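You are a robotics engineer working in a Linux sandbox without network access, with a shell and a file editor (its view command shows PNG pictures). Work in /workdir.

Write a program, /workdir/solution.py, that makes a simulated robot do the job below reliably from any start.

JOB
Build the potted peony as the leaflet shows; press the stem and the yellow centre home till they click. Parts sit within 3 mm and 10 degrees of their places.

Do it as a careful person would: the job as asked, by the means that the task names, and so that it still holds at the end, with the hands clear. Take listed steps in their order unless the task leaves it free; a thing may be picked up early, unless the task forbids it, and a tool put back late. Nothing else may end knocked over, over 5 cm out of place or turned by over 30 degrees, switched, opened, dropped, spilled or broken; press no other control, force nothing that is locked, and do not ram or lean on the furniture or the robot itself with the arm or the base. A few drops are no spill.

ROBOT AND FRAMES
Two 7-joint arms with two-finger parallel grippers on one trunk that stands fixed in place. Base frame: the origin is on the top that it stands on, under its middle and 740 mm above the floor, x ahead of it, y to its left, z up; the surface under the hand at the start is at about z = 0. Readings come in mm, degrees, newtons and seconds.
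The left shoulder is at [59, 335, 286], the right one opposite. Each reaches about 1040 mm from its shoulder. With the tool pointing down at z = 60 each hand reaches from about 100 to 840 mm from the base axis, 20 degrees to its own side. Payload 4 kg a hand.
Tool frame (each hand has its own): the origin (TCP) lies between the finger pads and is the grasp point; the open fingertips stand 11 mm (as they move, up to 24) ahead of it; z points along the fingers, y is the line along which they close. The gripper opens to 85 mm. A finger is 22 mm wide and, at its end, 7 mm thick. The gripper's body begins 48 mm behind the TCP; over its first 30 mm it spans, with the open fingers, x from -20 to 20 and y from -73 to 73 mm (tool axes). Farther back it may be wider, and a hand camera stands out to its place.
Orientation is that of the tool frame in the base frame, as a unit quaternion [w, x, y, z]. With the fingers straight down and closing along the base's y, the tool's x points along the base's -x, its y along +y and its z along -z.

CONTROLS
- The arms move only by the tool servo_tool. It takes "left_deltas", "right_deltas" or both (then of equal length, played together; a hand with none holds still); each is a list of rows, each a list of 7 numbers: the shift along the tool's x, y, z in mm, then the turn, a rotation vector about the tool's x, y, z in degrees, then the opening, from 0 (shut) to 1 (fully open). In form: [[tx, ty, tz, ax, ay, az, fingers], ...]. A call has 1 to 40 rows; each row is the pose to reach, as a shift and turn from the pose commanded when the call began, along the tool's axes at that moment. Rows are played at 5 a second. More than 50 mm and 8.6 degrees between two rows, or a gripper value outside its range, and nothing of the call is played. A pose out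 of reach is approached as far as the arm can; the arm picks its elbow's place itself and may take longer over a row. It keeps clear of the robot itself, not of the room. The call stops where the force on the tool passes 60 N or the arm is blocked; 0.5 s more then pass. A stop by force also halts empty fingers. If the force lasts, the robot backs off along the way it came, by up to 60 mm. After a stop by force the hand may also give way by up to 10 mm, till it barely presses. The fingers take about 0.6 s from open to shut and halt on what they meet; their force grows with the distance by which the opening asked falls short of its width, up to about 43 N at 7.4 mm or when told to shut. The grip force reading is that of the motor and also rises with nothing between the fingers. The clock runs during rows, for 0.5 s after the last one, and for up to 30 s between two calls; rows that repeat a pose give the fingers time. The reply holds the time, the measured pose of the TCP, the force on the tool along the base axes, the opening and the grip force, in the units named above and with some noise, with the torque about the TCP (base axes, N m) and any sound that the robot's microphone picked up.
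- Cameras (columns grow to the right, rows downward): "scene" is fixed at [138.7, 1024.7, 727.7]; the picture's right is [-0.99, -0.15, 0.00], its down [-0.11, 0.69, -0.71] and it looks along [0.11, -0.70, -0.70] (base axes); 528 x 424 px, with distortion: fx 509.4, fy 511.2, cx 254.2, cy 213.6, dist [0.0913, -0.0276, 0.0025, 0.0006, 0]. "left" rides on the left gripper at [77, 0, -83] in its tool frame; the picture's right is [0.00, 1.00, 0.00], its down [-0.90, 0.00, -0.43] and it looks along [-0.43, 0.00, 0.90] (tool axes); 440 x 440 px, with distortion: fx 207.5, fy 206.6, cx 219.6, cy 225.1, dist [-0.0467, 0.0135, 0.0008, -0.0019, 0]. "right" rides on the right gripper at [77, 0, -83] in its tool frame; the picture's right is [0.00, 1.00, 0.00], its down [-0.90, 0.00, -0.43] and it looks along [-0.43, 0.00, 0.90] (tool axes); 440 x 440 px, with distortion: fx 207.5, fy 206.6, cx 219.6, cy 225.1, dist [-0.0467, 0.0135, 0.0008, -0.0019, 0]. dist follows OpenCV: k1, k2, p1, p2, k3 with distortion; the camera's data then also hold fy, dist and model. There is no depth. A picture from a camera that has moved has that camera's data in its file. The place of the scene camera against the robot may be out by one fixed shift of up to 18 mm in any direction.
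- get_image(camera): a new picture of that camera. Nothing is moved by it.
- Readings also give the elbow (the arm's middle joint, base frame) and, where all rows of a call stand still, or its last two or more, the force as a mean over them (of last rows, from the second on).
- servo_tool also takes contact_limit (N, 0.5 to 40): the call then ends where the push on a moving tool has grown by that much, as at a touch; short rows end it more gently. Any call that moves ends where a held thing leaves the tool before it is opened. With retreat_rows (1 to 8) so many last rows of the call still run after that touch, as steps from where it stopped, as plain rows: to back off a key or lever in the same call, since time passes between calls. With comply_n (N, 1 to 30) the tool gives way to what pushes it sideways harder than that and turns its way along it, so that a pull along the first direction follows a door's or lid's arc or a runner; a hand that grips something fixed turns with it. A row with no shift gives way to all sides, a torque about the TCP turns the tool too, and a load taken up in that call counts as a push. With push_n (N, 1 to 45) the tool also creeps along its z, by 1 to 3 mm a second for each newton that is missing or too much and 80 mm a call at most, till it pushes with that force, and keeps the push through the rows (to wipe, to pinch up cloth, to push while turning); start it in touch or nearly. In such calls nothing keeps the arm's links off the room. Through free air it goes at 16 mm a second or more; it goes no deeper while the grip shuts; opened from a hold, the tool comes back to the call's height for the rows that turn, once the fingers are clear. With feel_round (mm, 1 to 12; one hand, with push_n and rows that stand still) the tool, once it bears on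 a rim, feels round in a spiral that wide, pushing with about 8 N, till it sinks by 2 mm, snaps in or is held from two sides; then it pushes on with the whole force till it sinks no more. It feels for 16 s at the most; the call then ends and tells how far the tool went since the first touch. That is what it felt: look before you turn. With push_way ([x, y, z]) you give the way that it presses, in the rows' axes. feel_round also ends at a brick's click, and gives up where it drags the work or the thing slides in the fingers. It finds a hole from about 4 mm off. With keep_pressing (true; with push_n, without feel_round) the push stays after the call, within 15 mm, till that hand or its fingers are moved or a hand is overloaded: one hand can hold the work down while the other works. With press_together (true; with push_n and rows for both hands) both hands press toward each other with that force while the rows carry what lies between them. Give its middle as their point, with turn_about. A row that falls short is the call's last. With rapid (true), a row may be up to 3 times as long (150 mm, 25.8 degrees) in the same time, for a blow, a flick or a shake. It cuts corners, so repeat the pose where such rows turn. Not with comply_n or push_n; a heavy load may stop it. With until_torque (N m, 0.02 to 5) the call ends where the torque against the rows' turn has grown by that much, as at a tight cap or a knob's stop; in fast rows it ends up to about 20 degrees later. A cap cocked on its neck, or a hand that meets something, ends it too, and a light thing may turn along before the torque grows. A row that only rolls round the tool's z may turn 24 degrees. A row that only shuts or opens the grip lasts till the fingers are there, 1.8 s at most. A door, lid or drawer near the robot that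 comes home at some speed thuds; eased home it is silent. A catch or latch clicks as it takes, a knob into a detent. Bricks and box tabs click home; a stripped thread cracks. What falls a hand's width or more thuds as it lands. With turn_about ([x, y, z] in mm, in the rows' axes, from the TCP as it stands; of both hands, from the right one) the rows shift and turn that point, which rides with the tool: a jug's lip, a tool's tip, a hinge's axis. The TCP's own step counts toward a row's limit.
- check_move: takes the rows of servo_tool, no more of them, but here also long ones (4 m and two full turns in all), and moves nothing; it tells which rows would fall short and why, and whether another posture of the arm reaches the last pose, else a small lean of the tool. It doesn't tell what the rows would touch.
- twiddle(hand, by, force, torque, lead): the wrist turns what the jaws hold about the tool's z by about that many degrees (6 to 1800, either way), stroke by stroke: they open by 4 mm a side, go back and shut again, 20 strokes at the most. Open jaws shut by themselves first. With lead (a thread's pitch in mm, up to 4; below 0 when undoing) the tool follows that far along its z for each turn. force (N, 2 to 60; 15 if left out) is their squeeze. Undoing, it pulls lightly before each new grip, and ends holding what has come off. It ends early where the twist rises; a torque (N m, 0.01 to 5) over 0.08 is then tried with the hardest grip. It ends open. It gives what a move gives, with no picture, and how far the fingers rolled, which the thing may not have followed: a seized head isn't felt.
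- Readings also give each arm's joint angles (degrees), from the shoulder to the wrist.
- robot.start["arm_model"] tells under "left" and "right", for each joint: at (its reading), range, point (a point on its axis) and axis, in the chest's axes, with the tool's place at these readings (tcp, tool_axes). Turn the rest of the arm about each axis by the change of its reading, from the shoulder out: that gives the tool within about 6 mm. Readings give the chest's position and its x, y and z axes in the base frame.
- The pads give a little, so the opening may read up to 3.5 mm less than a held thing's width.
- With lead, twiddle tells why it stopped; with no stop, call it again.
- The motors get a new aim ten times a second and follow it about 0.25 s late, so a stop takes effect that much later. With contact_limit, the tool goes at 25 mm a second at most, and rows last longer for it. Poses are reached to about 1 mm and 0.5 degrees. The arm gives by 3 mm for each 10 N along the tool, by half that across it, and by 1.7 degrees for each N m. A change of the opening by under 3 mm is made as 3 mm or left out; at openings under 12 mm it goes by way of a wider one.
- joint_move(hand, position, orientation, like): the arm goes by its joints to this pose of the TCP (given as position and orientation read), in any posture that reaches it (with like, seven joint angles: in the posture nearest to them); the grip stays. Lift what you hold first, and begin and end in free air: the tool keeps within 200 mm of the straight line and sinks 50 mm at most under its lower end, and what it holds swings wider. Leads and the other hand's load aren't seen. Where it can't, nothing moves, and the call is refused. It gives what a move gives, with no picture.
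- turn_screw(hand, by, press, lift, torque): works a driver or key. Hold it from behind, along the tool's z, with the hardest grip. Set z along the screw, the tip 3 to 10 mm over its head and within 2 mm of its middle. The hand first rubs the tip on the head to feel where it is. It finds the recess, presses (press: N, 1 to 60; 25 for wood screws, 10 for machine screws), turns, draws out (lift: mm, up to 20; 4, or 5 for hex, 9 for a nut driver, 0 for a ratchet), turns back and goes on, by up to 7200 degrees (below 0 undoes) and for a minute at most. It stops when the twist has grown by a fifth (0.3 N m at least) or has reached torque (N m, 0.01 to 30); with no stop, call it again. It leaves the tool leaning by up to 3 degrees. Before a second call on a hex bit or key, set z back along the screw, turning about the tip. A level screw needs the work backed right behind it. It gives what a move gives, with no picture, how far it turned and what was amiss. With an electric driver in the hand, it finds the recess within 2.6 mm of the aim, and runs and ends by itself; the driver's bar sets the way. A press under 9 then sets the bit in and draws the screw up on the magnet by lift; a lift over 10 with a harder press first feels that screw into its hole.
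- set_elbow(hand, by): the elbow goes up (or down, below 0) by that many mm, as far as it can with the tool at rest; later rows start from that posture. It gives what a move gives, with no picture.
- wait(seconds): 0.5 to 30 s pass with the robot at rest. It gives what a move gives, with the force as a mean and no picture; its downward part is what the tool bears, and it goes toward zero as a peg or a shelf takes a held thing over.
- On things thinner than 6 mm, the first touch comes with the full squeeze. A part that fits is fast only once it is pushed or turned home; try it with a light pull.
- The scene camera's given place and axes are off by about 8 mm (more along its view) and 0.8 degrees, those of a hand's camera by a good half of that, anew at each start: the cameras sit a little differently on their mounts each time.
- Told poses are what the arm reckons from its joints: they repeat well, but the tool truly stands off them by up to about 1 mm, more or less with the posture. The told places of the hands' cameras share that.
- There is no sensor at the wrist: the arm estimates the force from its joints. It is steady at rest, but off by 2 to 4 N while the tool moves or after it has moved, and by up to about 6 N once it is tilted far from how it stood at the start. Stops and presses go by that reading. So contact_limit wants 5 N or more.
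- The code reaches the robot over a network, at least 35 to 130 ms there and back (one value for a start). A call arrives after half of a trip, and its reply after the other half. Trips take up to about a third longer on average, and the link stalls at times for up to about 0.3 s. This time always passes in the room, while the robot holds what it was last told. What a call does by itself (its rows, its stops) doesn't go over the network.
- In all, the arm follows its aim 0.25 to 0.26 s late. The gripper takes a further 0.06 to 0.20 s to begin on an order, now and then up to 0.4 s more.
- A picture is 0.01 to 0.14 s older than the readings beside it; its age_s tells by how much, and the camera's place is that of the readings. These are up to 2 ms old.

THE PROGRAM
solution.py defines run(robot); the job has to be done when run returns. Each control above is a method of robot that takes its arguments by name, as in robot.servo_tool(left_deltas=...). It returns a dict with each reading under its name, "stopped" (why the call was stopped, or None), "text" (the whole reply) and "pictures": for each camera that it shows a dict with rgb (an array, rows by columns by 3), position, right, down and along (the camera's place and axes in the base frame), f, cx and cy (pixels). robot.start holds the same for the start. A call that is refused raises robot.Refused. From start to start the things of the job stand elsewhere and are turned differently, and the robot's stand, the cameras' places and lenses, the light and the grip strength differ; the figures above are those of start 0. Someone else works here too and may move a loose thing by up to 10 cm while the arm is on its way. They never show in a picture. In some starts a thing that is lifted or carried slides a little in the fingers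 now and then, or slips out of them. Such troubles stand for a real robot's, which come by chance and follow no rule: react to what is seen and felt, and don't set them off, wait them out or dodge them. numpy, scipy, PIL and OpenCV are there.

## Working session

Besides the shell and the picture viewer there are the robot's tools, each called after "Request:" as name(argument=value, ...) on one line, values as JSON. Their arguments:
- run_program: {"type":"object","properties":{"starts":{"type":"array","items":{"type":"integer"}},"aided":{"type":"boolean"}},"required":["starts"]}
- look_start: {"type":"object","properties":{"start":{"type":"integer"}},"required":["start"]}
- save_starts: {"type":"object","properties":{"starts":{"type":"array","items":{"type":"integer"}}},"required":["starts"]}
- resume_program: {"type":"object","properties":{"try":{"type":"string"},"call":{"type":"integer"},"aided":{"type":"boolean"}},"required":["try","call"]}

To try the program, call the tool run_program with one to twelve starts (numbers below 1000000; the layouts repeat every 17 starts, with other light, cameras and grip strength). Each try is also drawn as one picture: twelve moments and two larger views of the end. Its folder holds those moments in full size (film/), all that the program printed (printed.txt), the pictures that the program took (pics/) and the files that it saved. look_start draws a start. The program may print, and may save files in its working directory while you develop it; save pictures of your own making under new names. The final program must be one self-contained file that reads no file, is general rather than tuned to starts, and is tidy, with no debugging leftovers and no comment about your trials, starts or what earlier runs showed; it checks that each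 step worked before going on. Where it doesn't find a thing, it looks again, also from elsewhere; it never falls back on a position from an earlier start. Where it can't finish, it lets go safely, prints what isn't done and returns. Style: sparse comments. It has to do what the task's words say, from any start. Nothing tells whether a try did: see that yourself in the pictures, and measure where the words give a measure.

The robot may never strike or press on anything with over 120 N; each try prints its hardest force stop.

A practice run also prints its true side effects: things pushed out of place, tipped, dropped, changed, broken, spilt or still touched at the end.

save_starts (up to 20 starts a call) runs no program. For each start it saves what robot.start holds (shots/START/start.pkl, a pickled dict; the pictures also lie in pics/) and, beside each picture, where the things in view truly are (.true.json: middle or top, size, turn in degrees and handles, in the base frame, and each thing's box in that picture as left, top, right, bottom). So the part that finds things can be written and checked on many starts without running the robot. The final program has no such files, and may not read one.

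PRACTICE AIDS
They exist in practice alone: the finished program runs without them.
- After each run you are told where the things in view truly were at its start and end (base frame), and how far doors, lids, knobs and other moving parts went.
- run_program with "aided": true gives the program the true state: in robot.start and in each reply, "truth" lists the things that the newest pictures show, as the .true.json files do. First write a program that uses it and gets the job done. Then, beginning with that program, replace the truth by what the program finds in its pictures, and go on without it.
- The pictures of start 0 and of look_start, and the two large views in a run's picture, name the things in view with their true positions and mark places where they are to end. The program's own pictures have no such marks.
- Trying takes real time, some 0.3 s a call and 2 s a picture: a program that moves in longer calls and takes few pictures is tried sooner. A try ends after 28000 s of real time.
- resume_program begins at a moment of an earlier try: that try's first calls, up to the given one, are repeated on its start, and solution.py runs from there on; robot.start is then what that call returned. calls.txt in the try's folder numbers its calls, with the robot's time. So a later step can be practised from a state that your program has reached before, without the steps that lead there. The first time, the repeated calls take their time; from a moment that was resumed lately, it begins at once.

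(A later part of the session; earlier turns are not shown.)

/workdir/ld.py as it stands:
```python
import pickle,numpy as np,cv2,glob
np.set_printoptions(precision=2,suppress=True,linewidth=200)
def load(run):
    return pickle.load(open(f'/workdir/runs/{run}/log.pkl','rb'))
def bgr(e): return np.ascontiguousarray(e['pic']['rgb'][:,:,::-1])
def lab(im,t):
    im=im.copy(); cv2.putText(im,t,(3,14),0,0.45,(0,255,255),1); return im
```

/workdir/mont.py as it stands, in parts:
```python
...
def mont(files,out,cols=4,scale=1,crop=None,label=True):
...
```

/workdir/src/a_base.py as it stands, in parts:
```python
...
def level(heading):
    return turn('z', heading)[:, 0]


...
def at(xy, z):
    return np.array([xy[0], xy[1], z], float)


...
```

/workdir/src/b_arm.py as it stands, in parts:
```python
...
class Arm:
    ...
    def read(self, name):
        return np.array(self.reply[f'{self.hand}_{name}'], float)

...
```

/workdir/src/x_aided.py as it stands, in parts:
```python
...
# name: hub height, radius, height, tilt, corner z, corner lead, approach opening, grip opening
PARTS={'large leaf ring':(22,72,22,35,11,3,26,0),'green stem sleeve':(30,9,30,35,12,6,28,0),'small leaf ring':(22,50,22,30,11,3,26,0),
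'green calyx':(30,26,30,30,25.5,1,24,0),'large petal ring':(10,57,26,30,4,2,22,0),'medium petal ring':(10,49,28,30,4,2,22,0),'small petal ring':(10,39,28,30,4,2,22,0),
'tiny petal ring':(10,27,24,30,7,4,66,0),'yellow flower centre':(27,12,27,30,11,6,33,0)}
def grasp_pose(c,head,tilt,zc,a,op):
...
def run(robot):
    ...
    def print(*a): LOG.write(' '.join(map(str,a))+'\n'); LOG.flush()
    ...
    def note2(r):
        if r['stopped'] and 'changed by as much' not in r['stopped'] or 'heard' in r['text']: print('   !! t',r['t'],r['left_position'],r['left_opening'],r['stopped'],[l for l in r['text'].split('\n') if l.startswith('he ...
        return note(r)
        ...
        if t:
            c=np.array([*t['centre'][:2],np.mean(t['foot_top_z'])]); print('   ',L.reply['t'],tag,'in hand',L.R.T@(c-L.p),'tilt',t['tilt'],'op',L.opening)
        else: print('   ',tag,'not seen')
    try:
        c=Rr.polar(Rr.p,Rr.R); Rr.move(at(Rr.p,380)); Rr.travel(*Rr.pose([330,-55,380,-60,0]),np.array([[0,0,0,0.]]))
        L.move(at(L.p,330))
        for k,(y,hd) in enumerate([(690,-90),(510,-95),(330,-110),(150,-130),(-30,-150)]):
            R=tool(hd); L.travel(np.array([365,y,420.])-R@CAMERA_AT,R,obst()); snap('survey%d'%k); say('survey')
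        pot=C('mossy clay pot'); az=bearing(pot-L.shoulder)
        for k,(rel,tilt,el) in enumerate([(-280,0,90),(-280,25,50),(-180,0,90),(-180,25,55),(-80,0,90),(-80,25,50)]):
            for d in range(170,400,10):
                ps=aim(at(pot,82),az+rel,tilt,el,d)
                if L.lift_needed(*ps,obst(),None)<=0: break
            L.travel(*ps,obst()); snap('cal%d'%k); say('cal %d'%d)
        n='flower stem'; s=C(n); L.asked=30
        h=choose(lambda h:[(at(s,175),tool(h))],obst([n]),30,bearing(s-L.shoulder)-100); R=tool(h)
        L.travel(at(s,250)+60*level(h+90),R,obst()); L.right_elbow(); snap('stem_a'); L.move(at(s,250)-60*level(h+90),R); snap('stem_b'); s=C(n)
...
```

```bash
cd /workdir && cat >> ld.py <<'E'
RUNS=[r.split('/')[-1] for r in sorted(glob.glob('/workdir/runs/01[01]*'))+['/workdir/runs/009_start3']]
def proj(pic,P):
    P=np.atleast_2d(P).astype(float)-pic['position']; M=np.array([pic['right'],pic['down'],pic['along']],float)
    K=np.array([[pic['f'],0,pic['cx']],[0,pic['fy'],pic['cy']],[0,0,1]])
    return cv2.projectPoints((P@M.T).reshape(-1,1,3),np.zeros(3),np.zeros(3),K,np.array(pic['dist'],float))[0].reshape(-1,2)
E
cat > t.py <<'E'
from ld import *
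import matplotlib; matplotlib.use('Agg'); import matplotlib.pyplot as plt
fig,ax=plt.subplots(1,3,figsize=(19,6.5))
for r in RUNS:
    L=load(r); W=[]
    for e in L:
        im=cv2.GaussianBlur(e['pic']['rgb'].astype(np.float32),(0,0),1)
        g=np.array([[x,y,0] for x in range(100,480,12) for y in range(-50,700,12)],float)
        P=g-e['pic']['position']; ok=(P@e['pic']['along'])>.62*np.linalg.norm(P,axis=1)
        uv=proj(e['pic'],g[ok]).round().astype(int) if ok.any() else np.zeros((0,2),int); uv=uv[(uv[:,0]>0)&(uv[:,0]<440)&(uv[:,1]>0)&(uv[:,1]<255)]
        if len(uv)<60: continue
        px=im[uv[:,1],uv[:,0]]+4; W.append([np.median(np.log(px[:,0]/px[:,1])),np.median(np.log(px[:,2]/px[:,1])),np.median(px[:,1])])
    W=np.array(W); print(r,W[:4].mean(0),'all',np.percentile(W[:,0],[2,50,98]),np.percentile(W[:,1],[2,50,98]),np.percentile(W[:,2],[2,50,98]).round())
    w=np.median(W[:4],0)
    D={e['tag']:e for e in L}
    for k,(tags) in enumerate([['survey1','survey2'],[t for t in D if t.endswith('_far')],[t for t in D if t.endswith(('_a','_grip'))]]):
        for t in tags:
            im=cv2.GaussianBlur(D[t]['pic']['rgb'].astype(np.float32),(0,0),.8)[:290]+4
            a=np.log(im[...,0]/im[...,1])-w[0]; b=np.log(im[...,2]/im[...,1])-w[1]
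            globals().setdefault('H',[0,0,0])[k]=H[k]+np.histogram2d(b.ravel(),a.ravel(),200,[[-1.6,.9],[-1,1.5]])[0] if 'H' in globals() else 0
for k in range(3): ax[k].imshow(np.log(H[k]+3),origin='lower',extent=[-1,1.5,-1.6,.9],cmap='turbo'); ax[k].grid(alpha=.4)
plt.tight_layout(); plt.savefig('v/m.png',dpi=90)
E
sed -i "s/globals().setdefault('H',\[0,0,0\])\[k\]=H\[k\]+\(.*\) if 'H' in globals() else 0/H[k]=H[k]+\1/; s/^fig,ax/H=[0,0,0]; fig,ax/" t.py; python3 t.py
```

```text
Traceback (most recent call last):
  File "/workdir/t.py", line 2, in <module>
    import matplotlib; matplotlib.use('Agg'); import matplotlib.pyplot as plt
    ^^^^^^^^^^^^^^^^^
ModuleNotFoundError: No module named 'matplotlib'
```

View /workdir/v/m.png

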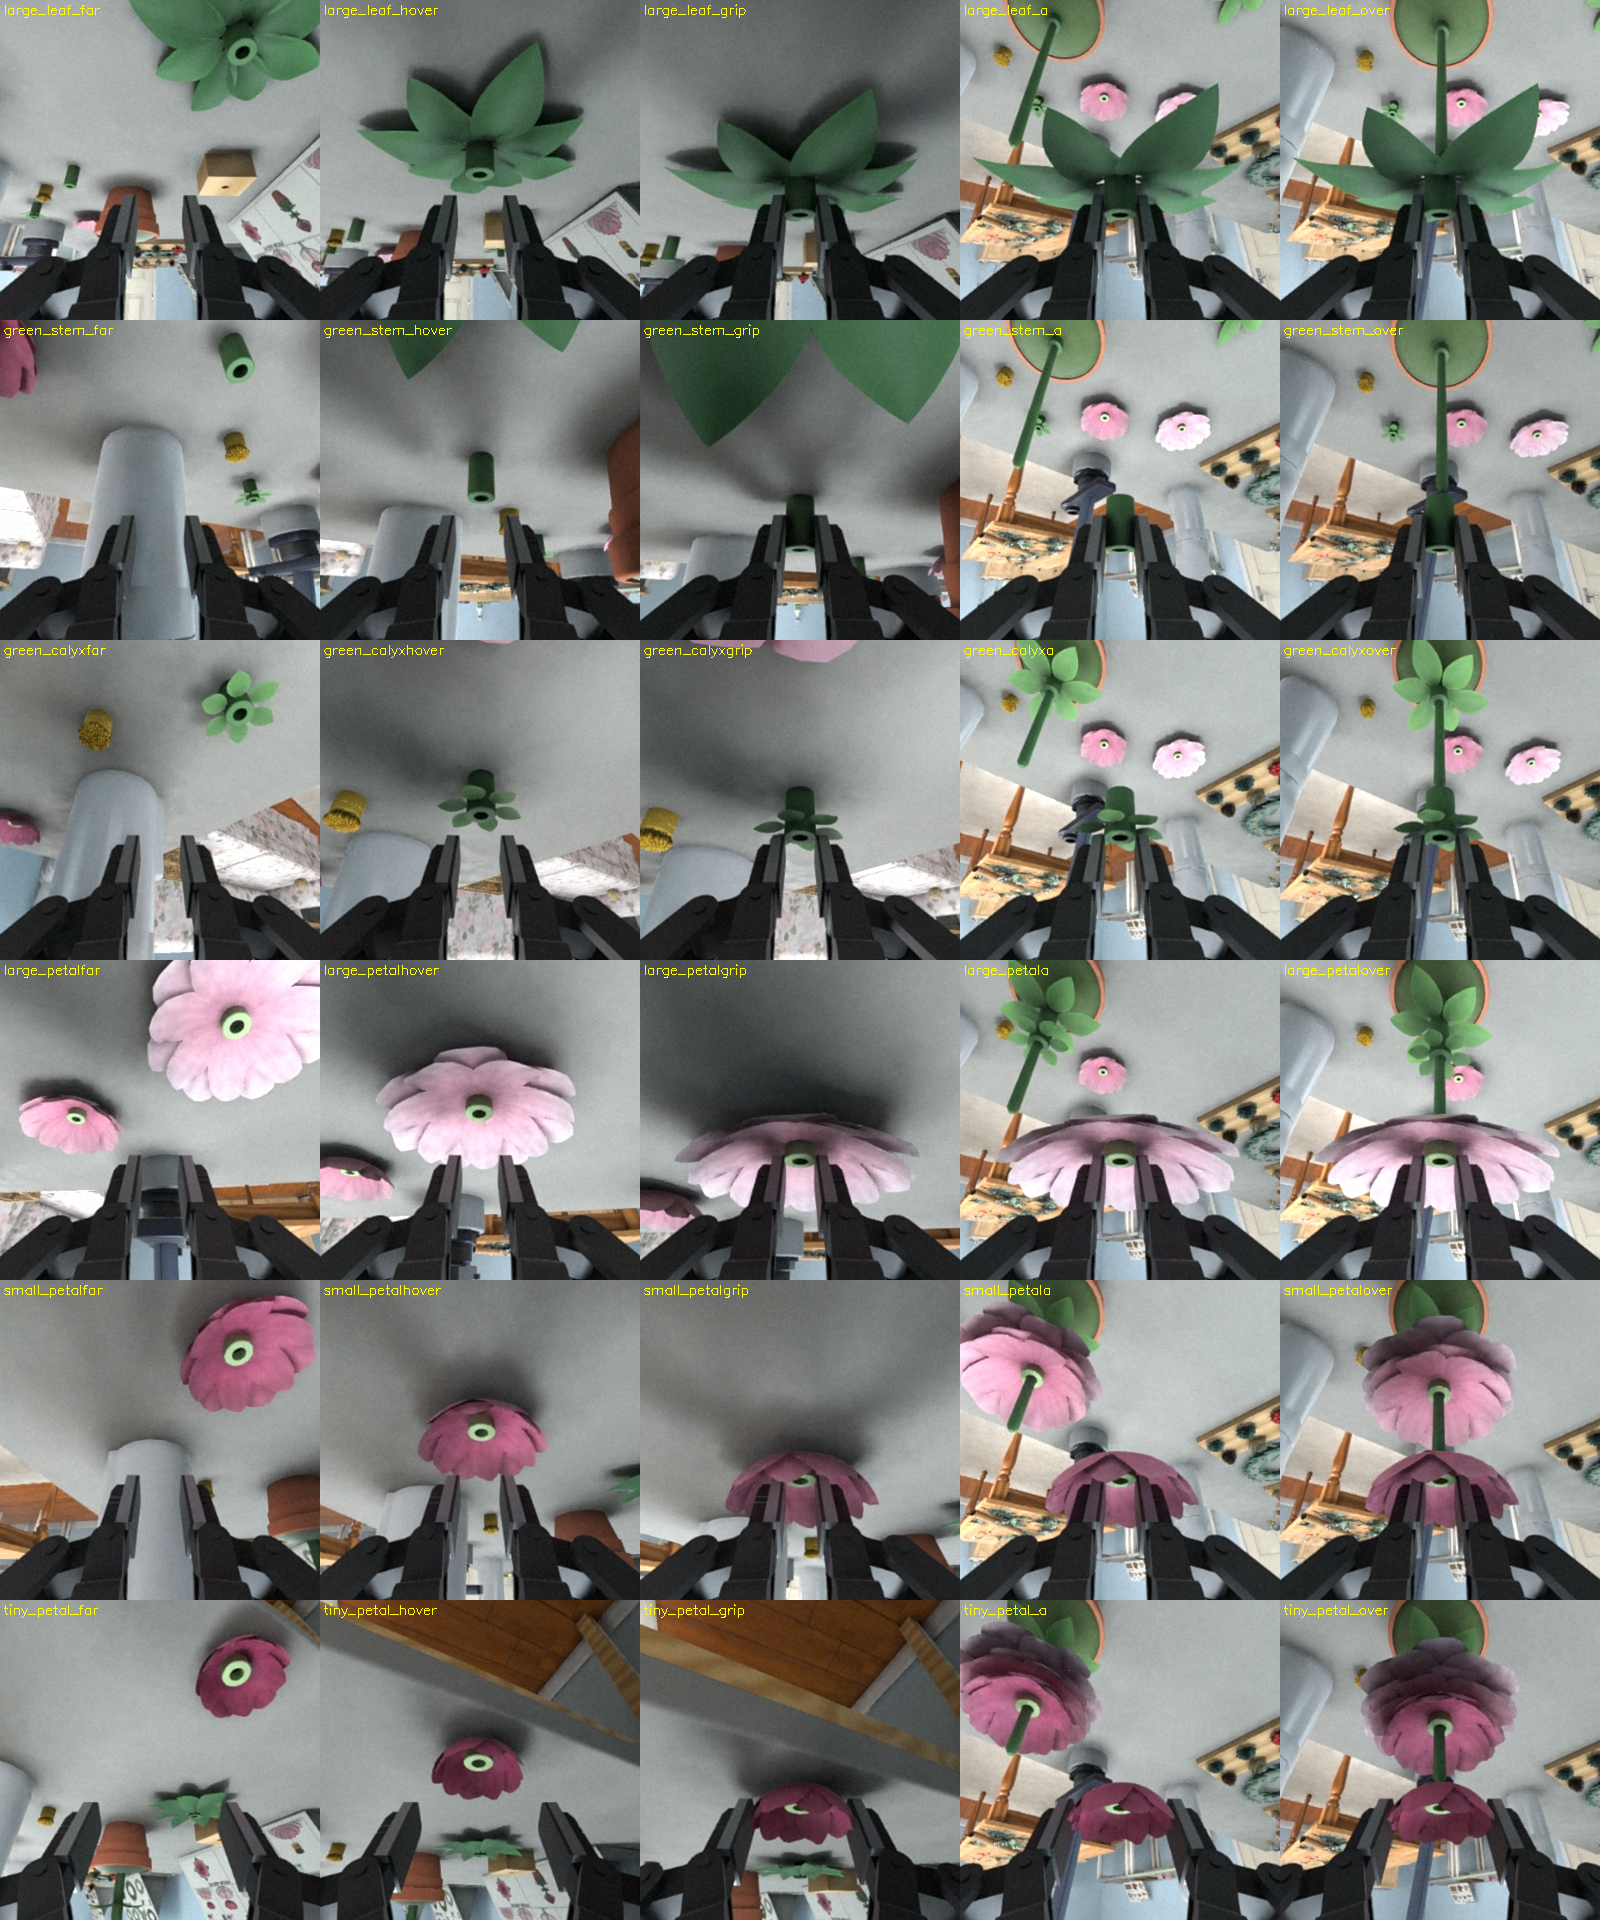

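```bash
cd /workdir && python3 - <<'E'
s=open('t.py').read()
s=s.replace("import matplotlib; matplotlib.use('Agg'); import matplotlib.pyplot as plt\n","").replace("fig,ax=plt.subplots(1,3,figsize=(19,6.5))","")
s=s[:s.index('for k in range(3): ax')]+'''
out=[]
for k in range(3):
    h=np.log(H[k]+3); h=((h-h.min())/(h.max()-h.min())*255).astype(np.uint8)
    im=cv2.resize(cv2.applyColorMap(h[::-1],cv2.COLORMAP_TURBO),None,fx=2.5,fy=2.5,interpolation=0)
    for a in np.arange(-1,1.5,.5): x=int((a+1)*200); cv2.line(im,(x,0),(x,500),(255,255,255),1); cv2.putText(im,'%.1f'%a,(x+2,495),0,.4,(255,255,255))
    for b in np.arange(-1.5,.9,.5): y=int((.9-b)*200); cv2.line(im,(0,y),(500,y),(255,255,255),1); cv2.putText(im,'%.1f'%b,(2,y-2),0,.4,(255,255,255))
    out.append(im)
cv2.imwrite('v/h.png',np.hstack(out))
'''
open('t.py','w').write(s)
E
python3 t.py
```

```text
010_start0 [ -0.    -0.02 170.62] all [-0.06 -0.01  0.2 ] [-0.15 -0.02  0.08] [ 91. 163. 191.]
010_start1 [  0.12  -0.11 139.93] all [0.1  0.11 0.12] [-0.13 -0.11 -0.1 ] [100. 148. 178.]
010_start2 [  0.01  -0.06 151.67] all [0.   0.01 0.24] [-0.1  -0.06  0.02] [ 66. 142. 181.]
010_start5 [  0.05  -0.1  145.17] all [0.01 0.04 0.07] [-0.13 -0.08 -0.06] [ 88. 141. 185.]
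010_start6 [  0.01  -0.04 167.54] all [0.   0.01 0.06] [-0.06 -0.04 -0.02] [ 89. 159. 187.]
010_start8 [  0.03  -0.05 142.69] all [0.01 0.03 0.12] [-0.07 -0.04 -0.02] [ 80. 145. 169.]
011_start10 [  0.04  -0.07 155.94] all [0.03 0.04 0.05] [-0.08 -0.06 -0.06] [ 86. 153. 185.]
011_start11 [  0.09  -0.1  145.52] all [0.07 0.09 0.35] [-0.15 -0.1  -0.  ] [ 73. 138. 166.]
011_start12 [ -0.    -0.02 124.35] all [-0.01 -0.    0.01] [-0.04 -0.02 -0.02] [ 80. 121. 147.]
011_start13 [  0.03  -0.01 184.01] all [0.02 0.03 0.17] [-0.04 -0.01  0.05] [ 95. 172. 199.]
011_start14 [ -0.03  -0.01 154.  ] all [-0.04 -0.03 -0.01] [-0.02 -0.01 -0.  ] [111. 168. 194.]
011_start15 [  0.03  -0.1  127.96] all [0.02 0.03 0.05] [-0.11 -0.09 -0.08] [ 96. 134. 161.]
011_start16 [  0.1   -0.09 172.88] all [0.08 0.1  0.2 ] [-0.14 -0.09 -0.07] [109. 171. 203.]
011_start4 [  0.    -0.06 146.88] all [-0.01 -0.    0.01] [-0.07 -0.06 -0.05] [106. 150. 182.]
011_start7 [  0.2   -0.18 102.44] all [0.08 0.1  0.27] [-0.26 -0.09 -0.08] [ 72. 132. 147.]
011_start9 [  0.07  -0.1  166.89] all [0.05 0.06 0.09] [-0.13 -0.1  -0.09] [102. 164. 182.]
009_start3 [  0.03  -0.09 181.51] all [-0.06  0.02  0.04] [-0.25 -0.09 -0.06] [109. 167. 199.]
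```

View /workdir/v/h.png

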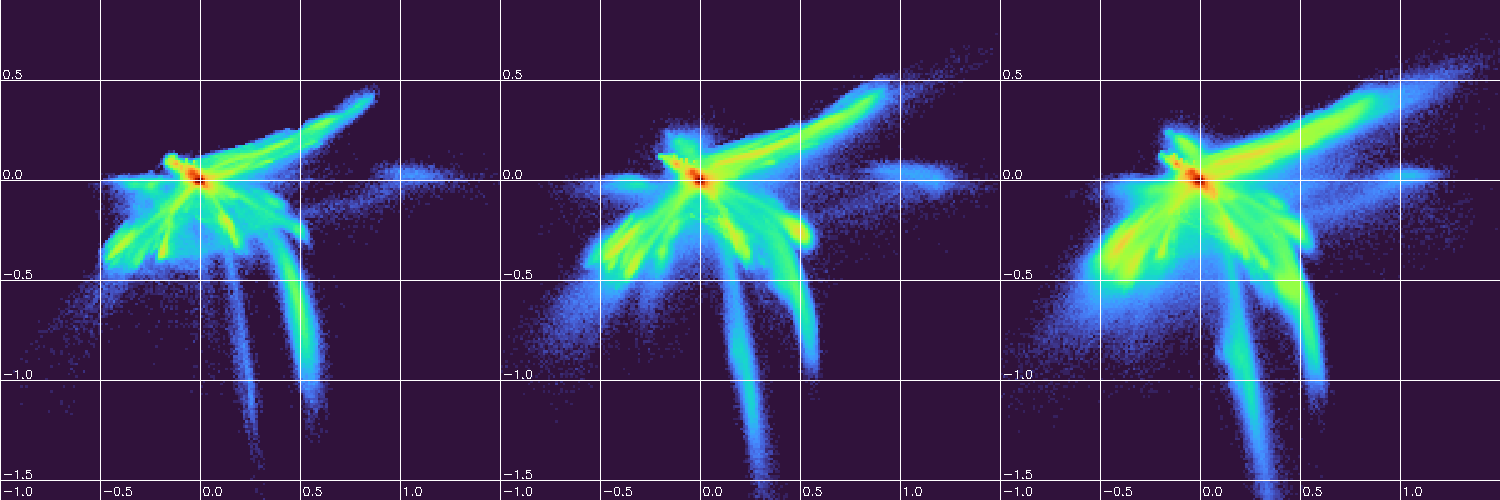

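```bash
cd /workdir && cat > src/c_eye.py <<'E'


def ramp(x, low, high):
    return np.clip((x - low) / (high - low), 0, 1)


def plane(middle, z, half, step):
    """A level grid of points; rows run along y, columns along x."""
    x, y = (np.arange(-round(h / step), round(h / step) + 1) * step for h in np.broadcast_to(half, 2))
    return np.stack(np.broadcast_arrays(middle[0] + x[None], middle[1] + y[:, None], float(z)), -1)


def radii(half, step):
    return np.hypot(*plane((0, 0), 0, half, step)[..., :2].transpose(2, 0, 1))


def circle(n):
    angles = np.arange(n) * 2 * np.pi / n
    return np.stack([np.cos(angles), np.sin(angles), 0 * angles], -1)


class Camera:
    """What holds for all pictures: the error of the camera's mount and the tint of the table."""

    def __init__(self):
        self.error = np.zeros(6)
        self.tint = np.zeros(2)
        self.sightings = []

    def balance(self, views):
        grid = plane((300, 250), 0, (200, 450), 10)
        self.tint = np.median(np.vstack([v.sample(v.chroma, grid)[v.sees(grid)] for v in views]), axis=0)

    def calibrate(self, sightings):
        """Fits the mount to spots of known height; each entry lists (view, spot) for one thing."""
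        self.sightings += [[(v, v.project(spot), spot[2]) for v, spot in group] for group in sightings if len(group) > 1]

        def misses(error):
            self.error = error
            out = [error / [4, 4, 5, .5, .5, .5]]
            for group in self.sightings:
                spots = np.array([v.hit(pixel, z) for v, pixel, z in group])
                noise = np.array([.25 + np.linalg.norm(s - v.origin) / 700 for s, (v, _, _) in zip(spots, group)])
                out.append(((spots - np.average(spots, 0, noise ** -2))[:, :2] / noise[:, None]).ravel())
            return np.concatenate(out)

        self.error = least_squares(misses, self.error, loss='soft_l1', f_scale=1.5, diff_step=None).x


class View:
    """One picture of the hand camera."""

    def __init__(self, camera, picture):
        self.camera = camera
        self.told = np.array(picture['position'], float)
        self.told_axes = np.array([picture[k] for k in ('right', 'down', 'along')], float)
        self.focal = np.array([picture['f'], picture['fy']])
        self.middle = np.array([picture['cx'], picture['cy']])
        self.dist = np.array(picture['dist'], float)
        rgb = picture['rgb'].astype(np.float32)
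        self.grey = cv2.GaussianBlur(rgb.mean(axis=2), (0, 0), .6)
        logs = np.log(cv2.GaussianBlur(rgb, (0, 0), .8) + 4)
        self.chroma = logs[..., ::2] - logs[..., 1:2]

    @property
    def origin(self):
        return self.told + self.camera.error[:3] @ self.told_axes

    @property
    def axes(self):
        return Rotation.from_rotvec(self.camera.error[3:], degrees=True).as_matrix() @ self.told_axes

    def distort(self, flat):
        k1, k2, p1, p2, k3 = self.dist
        x, y = flat[..., 0], flat[..., 1]
        r = np.minimum(x * x + y * y, 3)
        gain = 1 + r * (k1 + r * (k2 + r * k3))
        return np.stack([x * gain + 2 * p1 * x * y + p2 * (r + 2 * x * x),
                         y * gain + 2 * p2 * x * y + p1 * (r + 2 * y * y)], -1)

    def project(self, points):
        local = (points - self.origin) @ self.axes.T
        return self.distort(local[..., :2] / np.maximum(local[..., 2:], 1)) * self.focal + self.middle

    def ray(self, pixels):
        flat = seen = (pixels - self.middle) / self.focal
        for _ in range(5):
            flat = flat + seen - self.distort(flat)
        return np.concatenate([flat, np.ones_like(flat[..., :1])], -1) @ self.axes

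    def hit(self, pixels, z):
        ray = self.ray(pixels)
        return self.origin + ray * (z - self.origin[2]) / ray[..., 2:]

    def sees(self, points):
        """Whether the points lie in the picture and above the fingertips' row."""
        local = (points - self.origin) @ self.axes.T
        pixels = self.project(points)
        return ((local[..., 1] < .13 * local[..., 2]) & (local[..., 2] > 20) & (pixels[..., 1] > 1)
                & (pixels[..., 0] > 1) & (pixels[..., 0] < self.grey.shape[1] - 2))

    def sample(self, image, points):
        pixels = self.project(points).astype(np.float32)
        rows = pixels.reshape(-1, pixels.shape[-2], 2)
        values = cv2.remap(image, rows, None, cv2.INTER_LINEAR, borderMode=cv2.BORDER_REPLICATE)
        return values.reshape(pixels.shape[:-1] + image.shape[2:])

    def colour(self, name):
        """How surely each pixel has that colour, from 0 to 1."""
        red, blue = (self.chroma - self.camera.tint.astype(np.float32)).transpose(2, 0, 1)
        hue, strength = np.degrees(np.arctan2(blue, red)), np.hypot(red, blue)
        low, high, amount = {'pink': (4, 75, ramp(red + blue, .06, .16)),
                             'green': (-160, -100, ramp(-red - blue, .15, .45)),
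                             'yellow': (-95, -70, ramp(strength, .4, .8)),
                             'clay': (-44, -16, ramp(strength, .2, .45)),
                             'wood': (-80, -48, ramp(strength, .14, .26) * ramp(strength, .9, .7))}[name]
        return amount * ramp(hue, low - 4, low + 4) * ramp(hue, high + 4, high - 4)


def mosaic(views, colour, grid):
    """The colour on a grid as the views agree on it, and where any of them sees the grid."""
    total, weight = 0., 0.
    for view in views:
        steep = (view.origin[2] - grid[..., 2]) / np.linalg.norm(grid - view.origin, axis=-1)
        share = view.sees(grid) * steep ** 8
        total, weight = total + share * view.sample(view.colour(colour), grid), weight + share
    return (total / (weight + 1e-9)).astype(np.float32), weight > 1e-4
E
cat > vz.py <<'E'
from ld import *
exec(open('/workdir/src/a_base.py').read()); exec(open('/workdir/src/b_arm.py').read()); exec(open('/workdir/src/c_eye.py').read())
import os
if os.path.exists('/workdir/src/d_find.py'): exec(open('/workdir/src/d_find.py').read())
def setup(r):
    L=load(r); cam=Camera(); D={e['tag']:e for e in L}
    for e in L: e['v']=View(cam,e['pic'])
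    S=[e['v'] for e in L if e['tag'].startswith('survey')]; cam.balance(S)
    return L,D,cam,S
def true(e,n,T='T'):
    t=e['T'][n] if T=='T' else {x['name']:x for x in e['truth']}[n]
    c=np.array(t['centre'],float)
    if n=='small leaf ring': c-=3.2*level(t['yaw'])
    return c
E
cat > t.py <<'E'
from vz import *; from mont import mont
ims=[]
for r in RUNS[5:]:
    L,D,cam,S=setup(r)
    g=plane((350,260),15,(350,560),2.5)
    M={c:mosaic(S,c,g)[0] for c in ['pink','green','yellow']}
    M['clay']=mosaic(S,'clay',g+[0,0,61])[0]; M['wood']=mosaic(S,'wood',g+[0,0,19])[0]
    col={'pink':(255,80,255),'green':(0,255,0),'yellow':(0,255,255),'clay':(0,0,255),'wood':(255,160,60)}
    im=sum(M[c][...,None]*np.array(col[c]) for c in M)+30*mosaic(S,'pink',g)[1][...,None]
    ims.append(lab(np.clip(im,0,255).astype(np.uint8)[::-1],r))
mont(ims,'v/m.png',6)
E
python3 t.py
```

```text
(no output)
```

View /workdir/v/m.png

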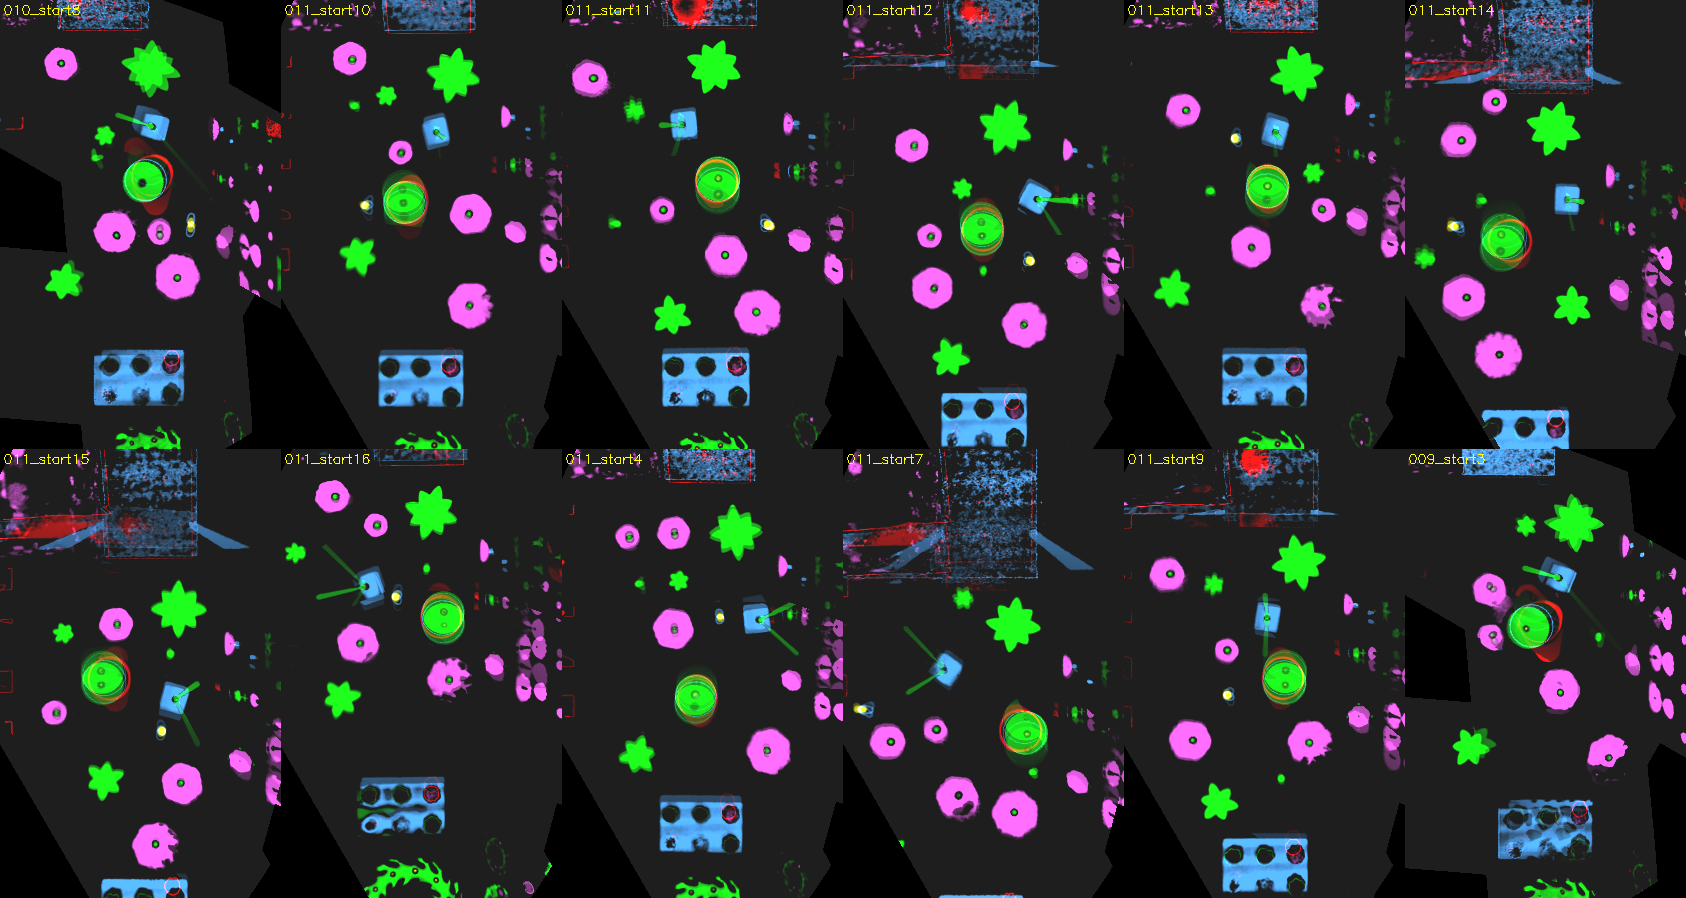

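```bash
cd /workdir && cat > src/d_find.py <<'E'


def find_hole(view, guess, reach):
    """The middle of a hub's or the socket's top near a guess, and its contrast; None if there is none."""
    step = .5
    grid = plane(guess, guess[2], reach + 10, step)
    shade = np.log(view.sample(view.grey, grid) + 8)
    disc = plane((0, 0), 0, 8, step)
    r, angle = radii(8, step), np.arctan2(disc[..., 1], disc[..., 0])

    def mean(region):
        return cv2.filter2D(shade, -1, (region / region.sum()).astype(np.float32))

    sectors = np.sort([mean((r > 5.5) & (r < 7.6) & (np.cos(angle - a) > .9)) for a in np.arange(8) * np.pi / 4], axis=0)
    contrast = (sectors[:2].mean(axis=0) - mean(r < 3.2)) * (radii(reach + 10, step) < reach) * view.sees(grid)
    best = np.unravel_index(contrast.argmax(), contrast.shape)
    if contrast[best] < .12:
        return None, 0.
    spot, ways, steps = grid[best], circle(32), np.arange(2, 11.5, .25)
    for _ in range(3):
        slope = np.gradient(view.sample(view.grey, spot + ways[:, None] * steps[:, None]), axis=1)
        rows, lengths = [], []
        for k, (radius, edge) in enumerate(((4.7, slope), (8.5, np.abs(slope)))):
            weight = np.maximum(edge, 0) ** 2 * np.exp(-((steps - radius) / 1.6) ** 4) + 1e-9
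            trust = np.minimum(np.sqrt(weight.sum(axis=1) / np.median(weight.sum(axis=1))), 1)
            rows.append(np.c_[ways[:, :2], np.tile([k == 0, k == 1], (32, 1))] * trust[:, None])
            lengths.append(weight @ steps / weight.sum(axis=1) * trust)
        A, b = np.vstack(rows), np.concatenate(lengths)
        spot = spot + at(least_squares(lambda x: A @ x - b, [0, 0, 4.7, 8.5], loss='soft_l1', f_scale=.3).x, 0)
    return spot, float(contrast[best])
E
cat > t.py <<'E'
from vz import *; from mont import mont
H={'large leaf ring':22,'green stem sleeve':30,'small leaf ring':22,'green calyx':30,'large petal ring':10,'medium petal ring':10,'small petal ring':10,'tiny petal ring':10}
import time
res={}; bad=[]; ERR={}
for r in RUNS:
    L,D,cam,S=setup(r); groups=[]; tags=[]
    for n,z in [('mossy clay pot',82)]+list(H.items()):
        g=[]; tg=[]
        for e in L:
            t=e['tag']
            if not(t.startswith('cal') and n=='mossy clay pot' or t.startswith(n.replace(' ','_')) and t.endswith(('far','far2','hover'))): continue
            c=at(true(e,n),z); s,q=find_hole(e['v'],c,14)
            if s is None: bad.append((r,t)); continue
            g.append((e['v'],s)); tg.append((t,q,c))
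        groups.append(g); tags.append(tg)
    cam.calibrate(groups[:1]); e1=cam.error.copy(); cam.error=np.zeros(6); cam.sightings=[]
    cam.calibrate(groups); ERR[r]=cam.error
    print(r,e1,cam.error)
    k=0
    for g,tg in zip(groups,tags):
        if len(g)<2: continue
        sp=np.array([v.hit(px,z) for v,px,z in cam.sightings[k]]); k+=1
        for s,(t,q,c),(v,_) in zip(sp,tg,g):
            u=(s-v.origin)[:2]; u/=np.linalg.norm(u); d=(s-np.median(sp,0))[:2]; d2=(s-c)[:2]
            res.setdefault(t,[]).append([d@u,np.cross(u,d),d2@u,np.cross(u,d2),q])
            if np.linalg.norm(d)>1.5: print('   off',t,d,q)
pickle.dump(ERR,open('err.pkl','wb'))
print(bad)
for t,v in res.items(): v=np.array(v); print(t.ljust(26),v.mean(0),v.std(0)[:4],'minq %.2f'%v[:,4].min())
E
python3 -W ignore t.py
```

```text
010_start0 [ 1.38 -3.21  3.92 -0.21 -0.16  0.28] [ 1.14 -4.1   4.48 -0.04 -0.26  0.42]
010_start1 [-2.67 -0.83 -4.99 -0.07  0.08  0.46] [-2.13 -1.72 -4.41  0.09  0.15  0.67]
010_start2 [-0.92  1.19 -0.91  0.06  0.06 -0.  ] [-0.89  2.05 -1.29 -0.1   0.09 -0.05]
010_start5 [-1.96  2.87 -0.76  0.15  0.16 -0.14] [-2.04  2.39 -0.63  0.24  0.14 -0.15]
010_start6 [ 0.02  1.77 -1.4   0.05  0.02 -0.11] [-0.62  1.49 -1.27  0.1  -0.09 -0.28]
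010_start8 [  3.14   2.25 -11.16   0.1   -0.22   0.04] [  3.26   2.   -11.1    0.15  -0.2    0.08]
011_start10 [-0.54 -2.06 -3.36 -0.11  0.05 -0.04] [-0.19 -1.97 -3.59 -0.12  0.19 -0.1 ]
011_start11 [-2.59  1.51 10.27  0.13  0.17 -0.15] [-3.73  0.93 11.26  0.2  -0.13 -0.56]
011_start12 [-5.56 -0.82 -0.94 -0.04  0.18  0.08] [-5.63 -0.8  -0.59 -0.08  0.15  0.07]
011_start13 [ 0.97  0.34 -2.21 -0.01 -0.05  0.01] [ 0.19 -0.77 -0.56  0.17 -0.37  0.13]
011_start14 [-0.32 -0.68  7.57 -0.03  0.07 -0.26] [-0.87 -1.08  8.76 -0.02 -0.3   0.22]
011_start15 [-3.5   1.55  3.13  0.17  0.15  0.06] [-2.81  0.89  3.78  0.31  0.41 -0.  ]
011_start16 [ 2.29  2.75 -3.97  0.08 -0.   -0.36] [ 2.14  2.9  -4.26  0.06  0.01 -0.55]
011_start4 [  2.55   3.31 -17.05   0.07  -0.16   0.13] [  2.72   2.18 -14.5    0.17  -0.21   0.55]
011_start7 [ 3.23 -7.48 -1.02 -0.23 -0.1  -0.13] [ 2.27 -1.16 -6.51 -1.73 -0.34 -0.55]
   off large_leaf_ring_far [ 0.   -2.15] 1.6025958061218262
   off large_leaf_ring_far2 [-5.46  0.  ] 1.9162132740020752
   off large_leaf_ring_hover [3.62 2.31] 0.22249674797058105
011_start9 [ 0.75  1.37  1.64  0.07 -0.03 -0.01] [ 0.43  1.48  1.35  0.06 -0.08 -0.19]
009_start3 [ 0.57  6.64  0.32  0.28 -0.04 -0.01] [ 0.66  7.05  0.32  0.19 -0.01 -0.05]
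[('011_start11', 'green_stem_sleeve_far2')]
cal0                       [0.09 0.03 0.22 0.05 2.02] [0.26 0.25 0.68 0.75] minq 1.35
cal1                       [-0.03  0.03 -0.08  0.01  1.38] [0.42 0.14 0.71 0.58] minq 0.93
cal2                       [ 0.21 -0.04  0.25  0.06  2.15] [0.4  0.14 0.61 0.7 ] minq 1.69
cal3                       [-0.22 -0.04 -0.24 -0.    1.68] [0.29 0.19 0.72 0.62] minq 1.23
cal4                       [-0.07 -0.01 -0.17 -0.21  2.11] [0.24 0.3  0.69 0.51] minq 1.33
large_leaf_ring_far        [ 0.11 -0.1  -0.32  0.4   1.79] [0.61 0.23 0.96 1.16] minq 1.38
large_leaf_ring_hover      [-0.18  0.16 -0.81  0.51  1.04] [0.83 0.63 1.61 1.55] minq 0.22
green_stem_sleeve_far      [-0.    0.06 -0.6   0.12  1.73] [0.17 0.15 0.71 0.63] minq 1.28
green_stem_sleeve_hover    [ 0.07 -0.02 -0.5  -0.03  1.26] [0.22 0.12 0.74 0.71] minq 0.18
small_leaf_ring_far        [ 0.02 -0.03 -0.21  0.21  1.74] [0.12 0.1  0.89 0.64] minq 1.43
small_leaf_ring_hover      [-0.07  0.01 -0.35  0.24  1.57] [0.15 0.08 0.96 0.65] minq 1.06
green_calyx_far            [ 0.    0.   -0.3   0.37  1.76] [0.16 0.13 0.86 0.71] minq 1.18
green_calyx_hover          [ 0.05  0.01 -0.34  0.35  1.24] [0.12 0.12 0.87 0.68] minq 0.54
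large_petal_ring_far       [ 0.   -0.02  0.18 -0.11  1.32] [0.15 0.13 1.51 1.19] minq 0.97
large_petal_ring_hover     [-0.02 -0.02  0.27  0.01  1.26] [0.1  0.29 1.56 1.49] minq 0.92
medium_petal_ring_far      [-0.07  0.01 -0.33 -0.12  1.36] [0.16 0.18 0.76 0.58] minq 1.01
medium_petal_ring_hover    [ 0.01 -0.02 -0.26 -0.21  1.5 ] [0.1  0.13 0.79 0.52] minq 0.99
small_petal_ring_far       [ 0.07  0.03 -0.08  0.14  1.33] [0.13 0.12 0.69 0.78] minq 0.94
small_petal_ring_hover     [-0.02  0.01 -0.22  0.1   0.93] [0.1  0.12 0.55 0.7 ] minq 0.47
tiny_petal_ring_far        [ 0.   -0.02 -0.75  0.15  1.31] [0.12 0.08 0.89 0.87] minq 0.86
tiny_petal_ring_hover      [ 0.01  0.06 -0.75  0.06  1.28] [0.21 0.13 0.76 0.91] minq 0.83
cal5                       [ 0.06 -0.   -0.02 -0.1   1.73] [0.36 0.18 0.74 0.59] minq 1.44
large_leaf_ring_far2       [ 0.38 -0.29 -0.44 -0.2   2.07] [1.34 1.01 0.65 0.83] minq 1.76
green_stem_sleeve_far2     [-0.08 -0.01 -0.16 -0.14  1.87] [0.19 0.14 0.49 0.29] minq 1.63
small_leaf_ring_far2       [ 0.01 -0.02 -0.13  0.06  1.72] [0.13 0.17 0.63 0.76] minq 1.34
green_calyx_far2           [-0.09  0.   -0.33  0.08  1.76] [0.14 0.16 0.62 0.55] minq 1.26
large_petal_ring_far2      [ 0.05 -0.01  0.59  0.04  1.27] [0.16 0.07 0.91 1.38] minq 0.99
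medium_petal_ring_far2     [ 0.13  0.03  0.01 -0.08  1.42] [0.17 0.09 0.45 0.45] minq 0.98
small_petal_ring_far2      [ 0.03 -0.07 -0.15 -0.05  1.36] [0.14 0.14 0.48 0.47] minq 0.85
tiny_petal_ring_far2       [-0.02 -0.01 -0.34 -0.33  1.35] [0.11 0.13 0.43 0.83] minq 1.07
```

```bash
cd /workdir && python3 -c "
from ld import *; from mont import mont
ims=[]
for r in ['011_start12','011_start7']:
    L=load(r); D={e['tag']:e for e in L}
    for t in ['stem_c','stem_grip','stem_lift','stem_near','stem_over','stem_done']:
        ims.append(lab(cv2.resize(bgr(D[t])[140:380,170:270],None,fx=2.6,fy=2.6,interpolation=cv2.INTER_CUBIC),t))
mont(ims,'v/m.png',6)
ims=[]
for r in ['011_start12','010_start8']:
    L=load(r); D={e['tag']:e for e in L}
    for t in ['far','hover','grip','a','over','seat']:
        ims.append(lab(cv2.resize(bgr(D['yellow_flower_centre_'+t])[(20 if t=='far' else 160):(160 if t=='far' else 300),(210 if t=='far' else 100 if t=='a' else 150):(350 if t=='far' else 240 if t=='a' else 290)],None,fx=2,fy=2,interpolation=cv2.INTER_CUBIC),t))
mont(ims,'v/m2.png',6)
"
```

```text
(no output)
```

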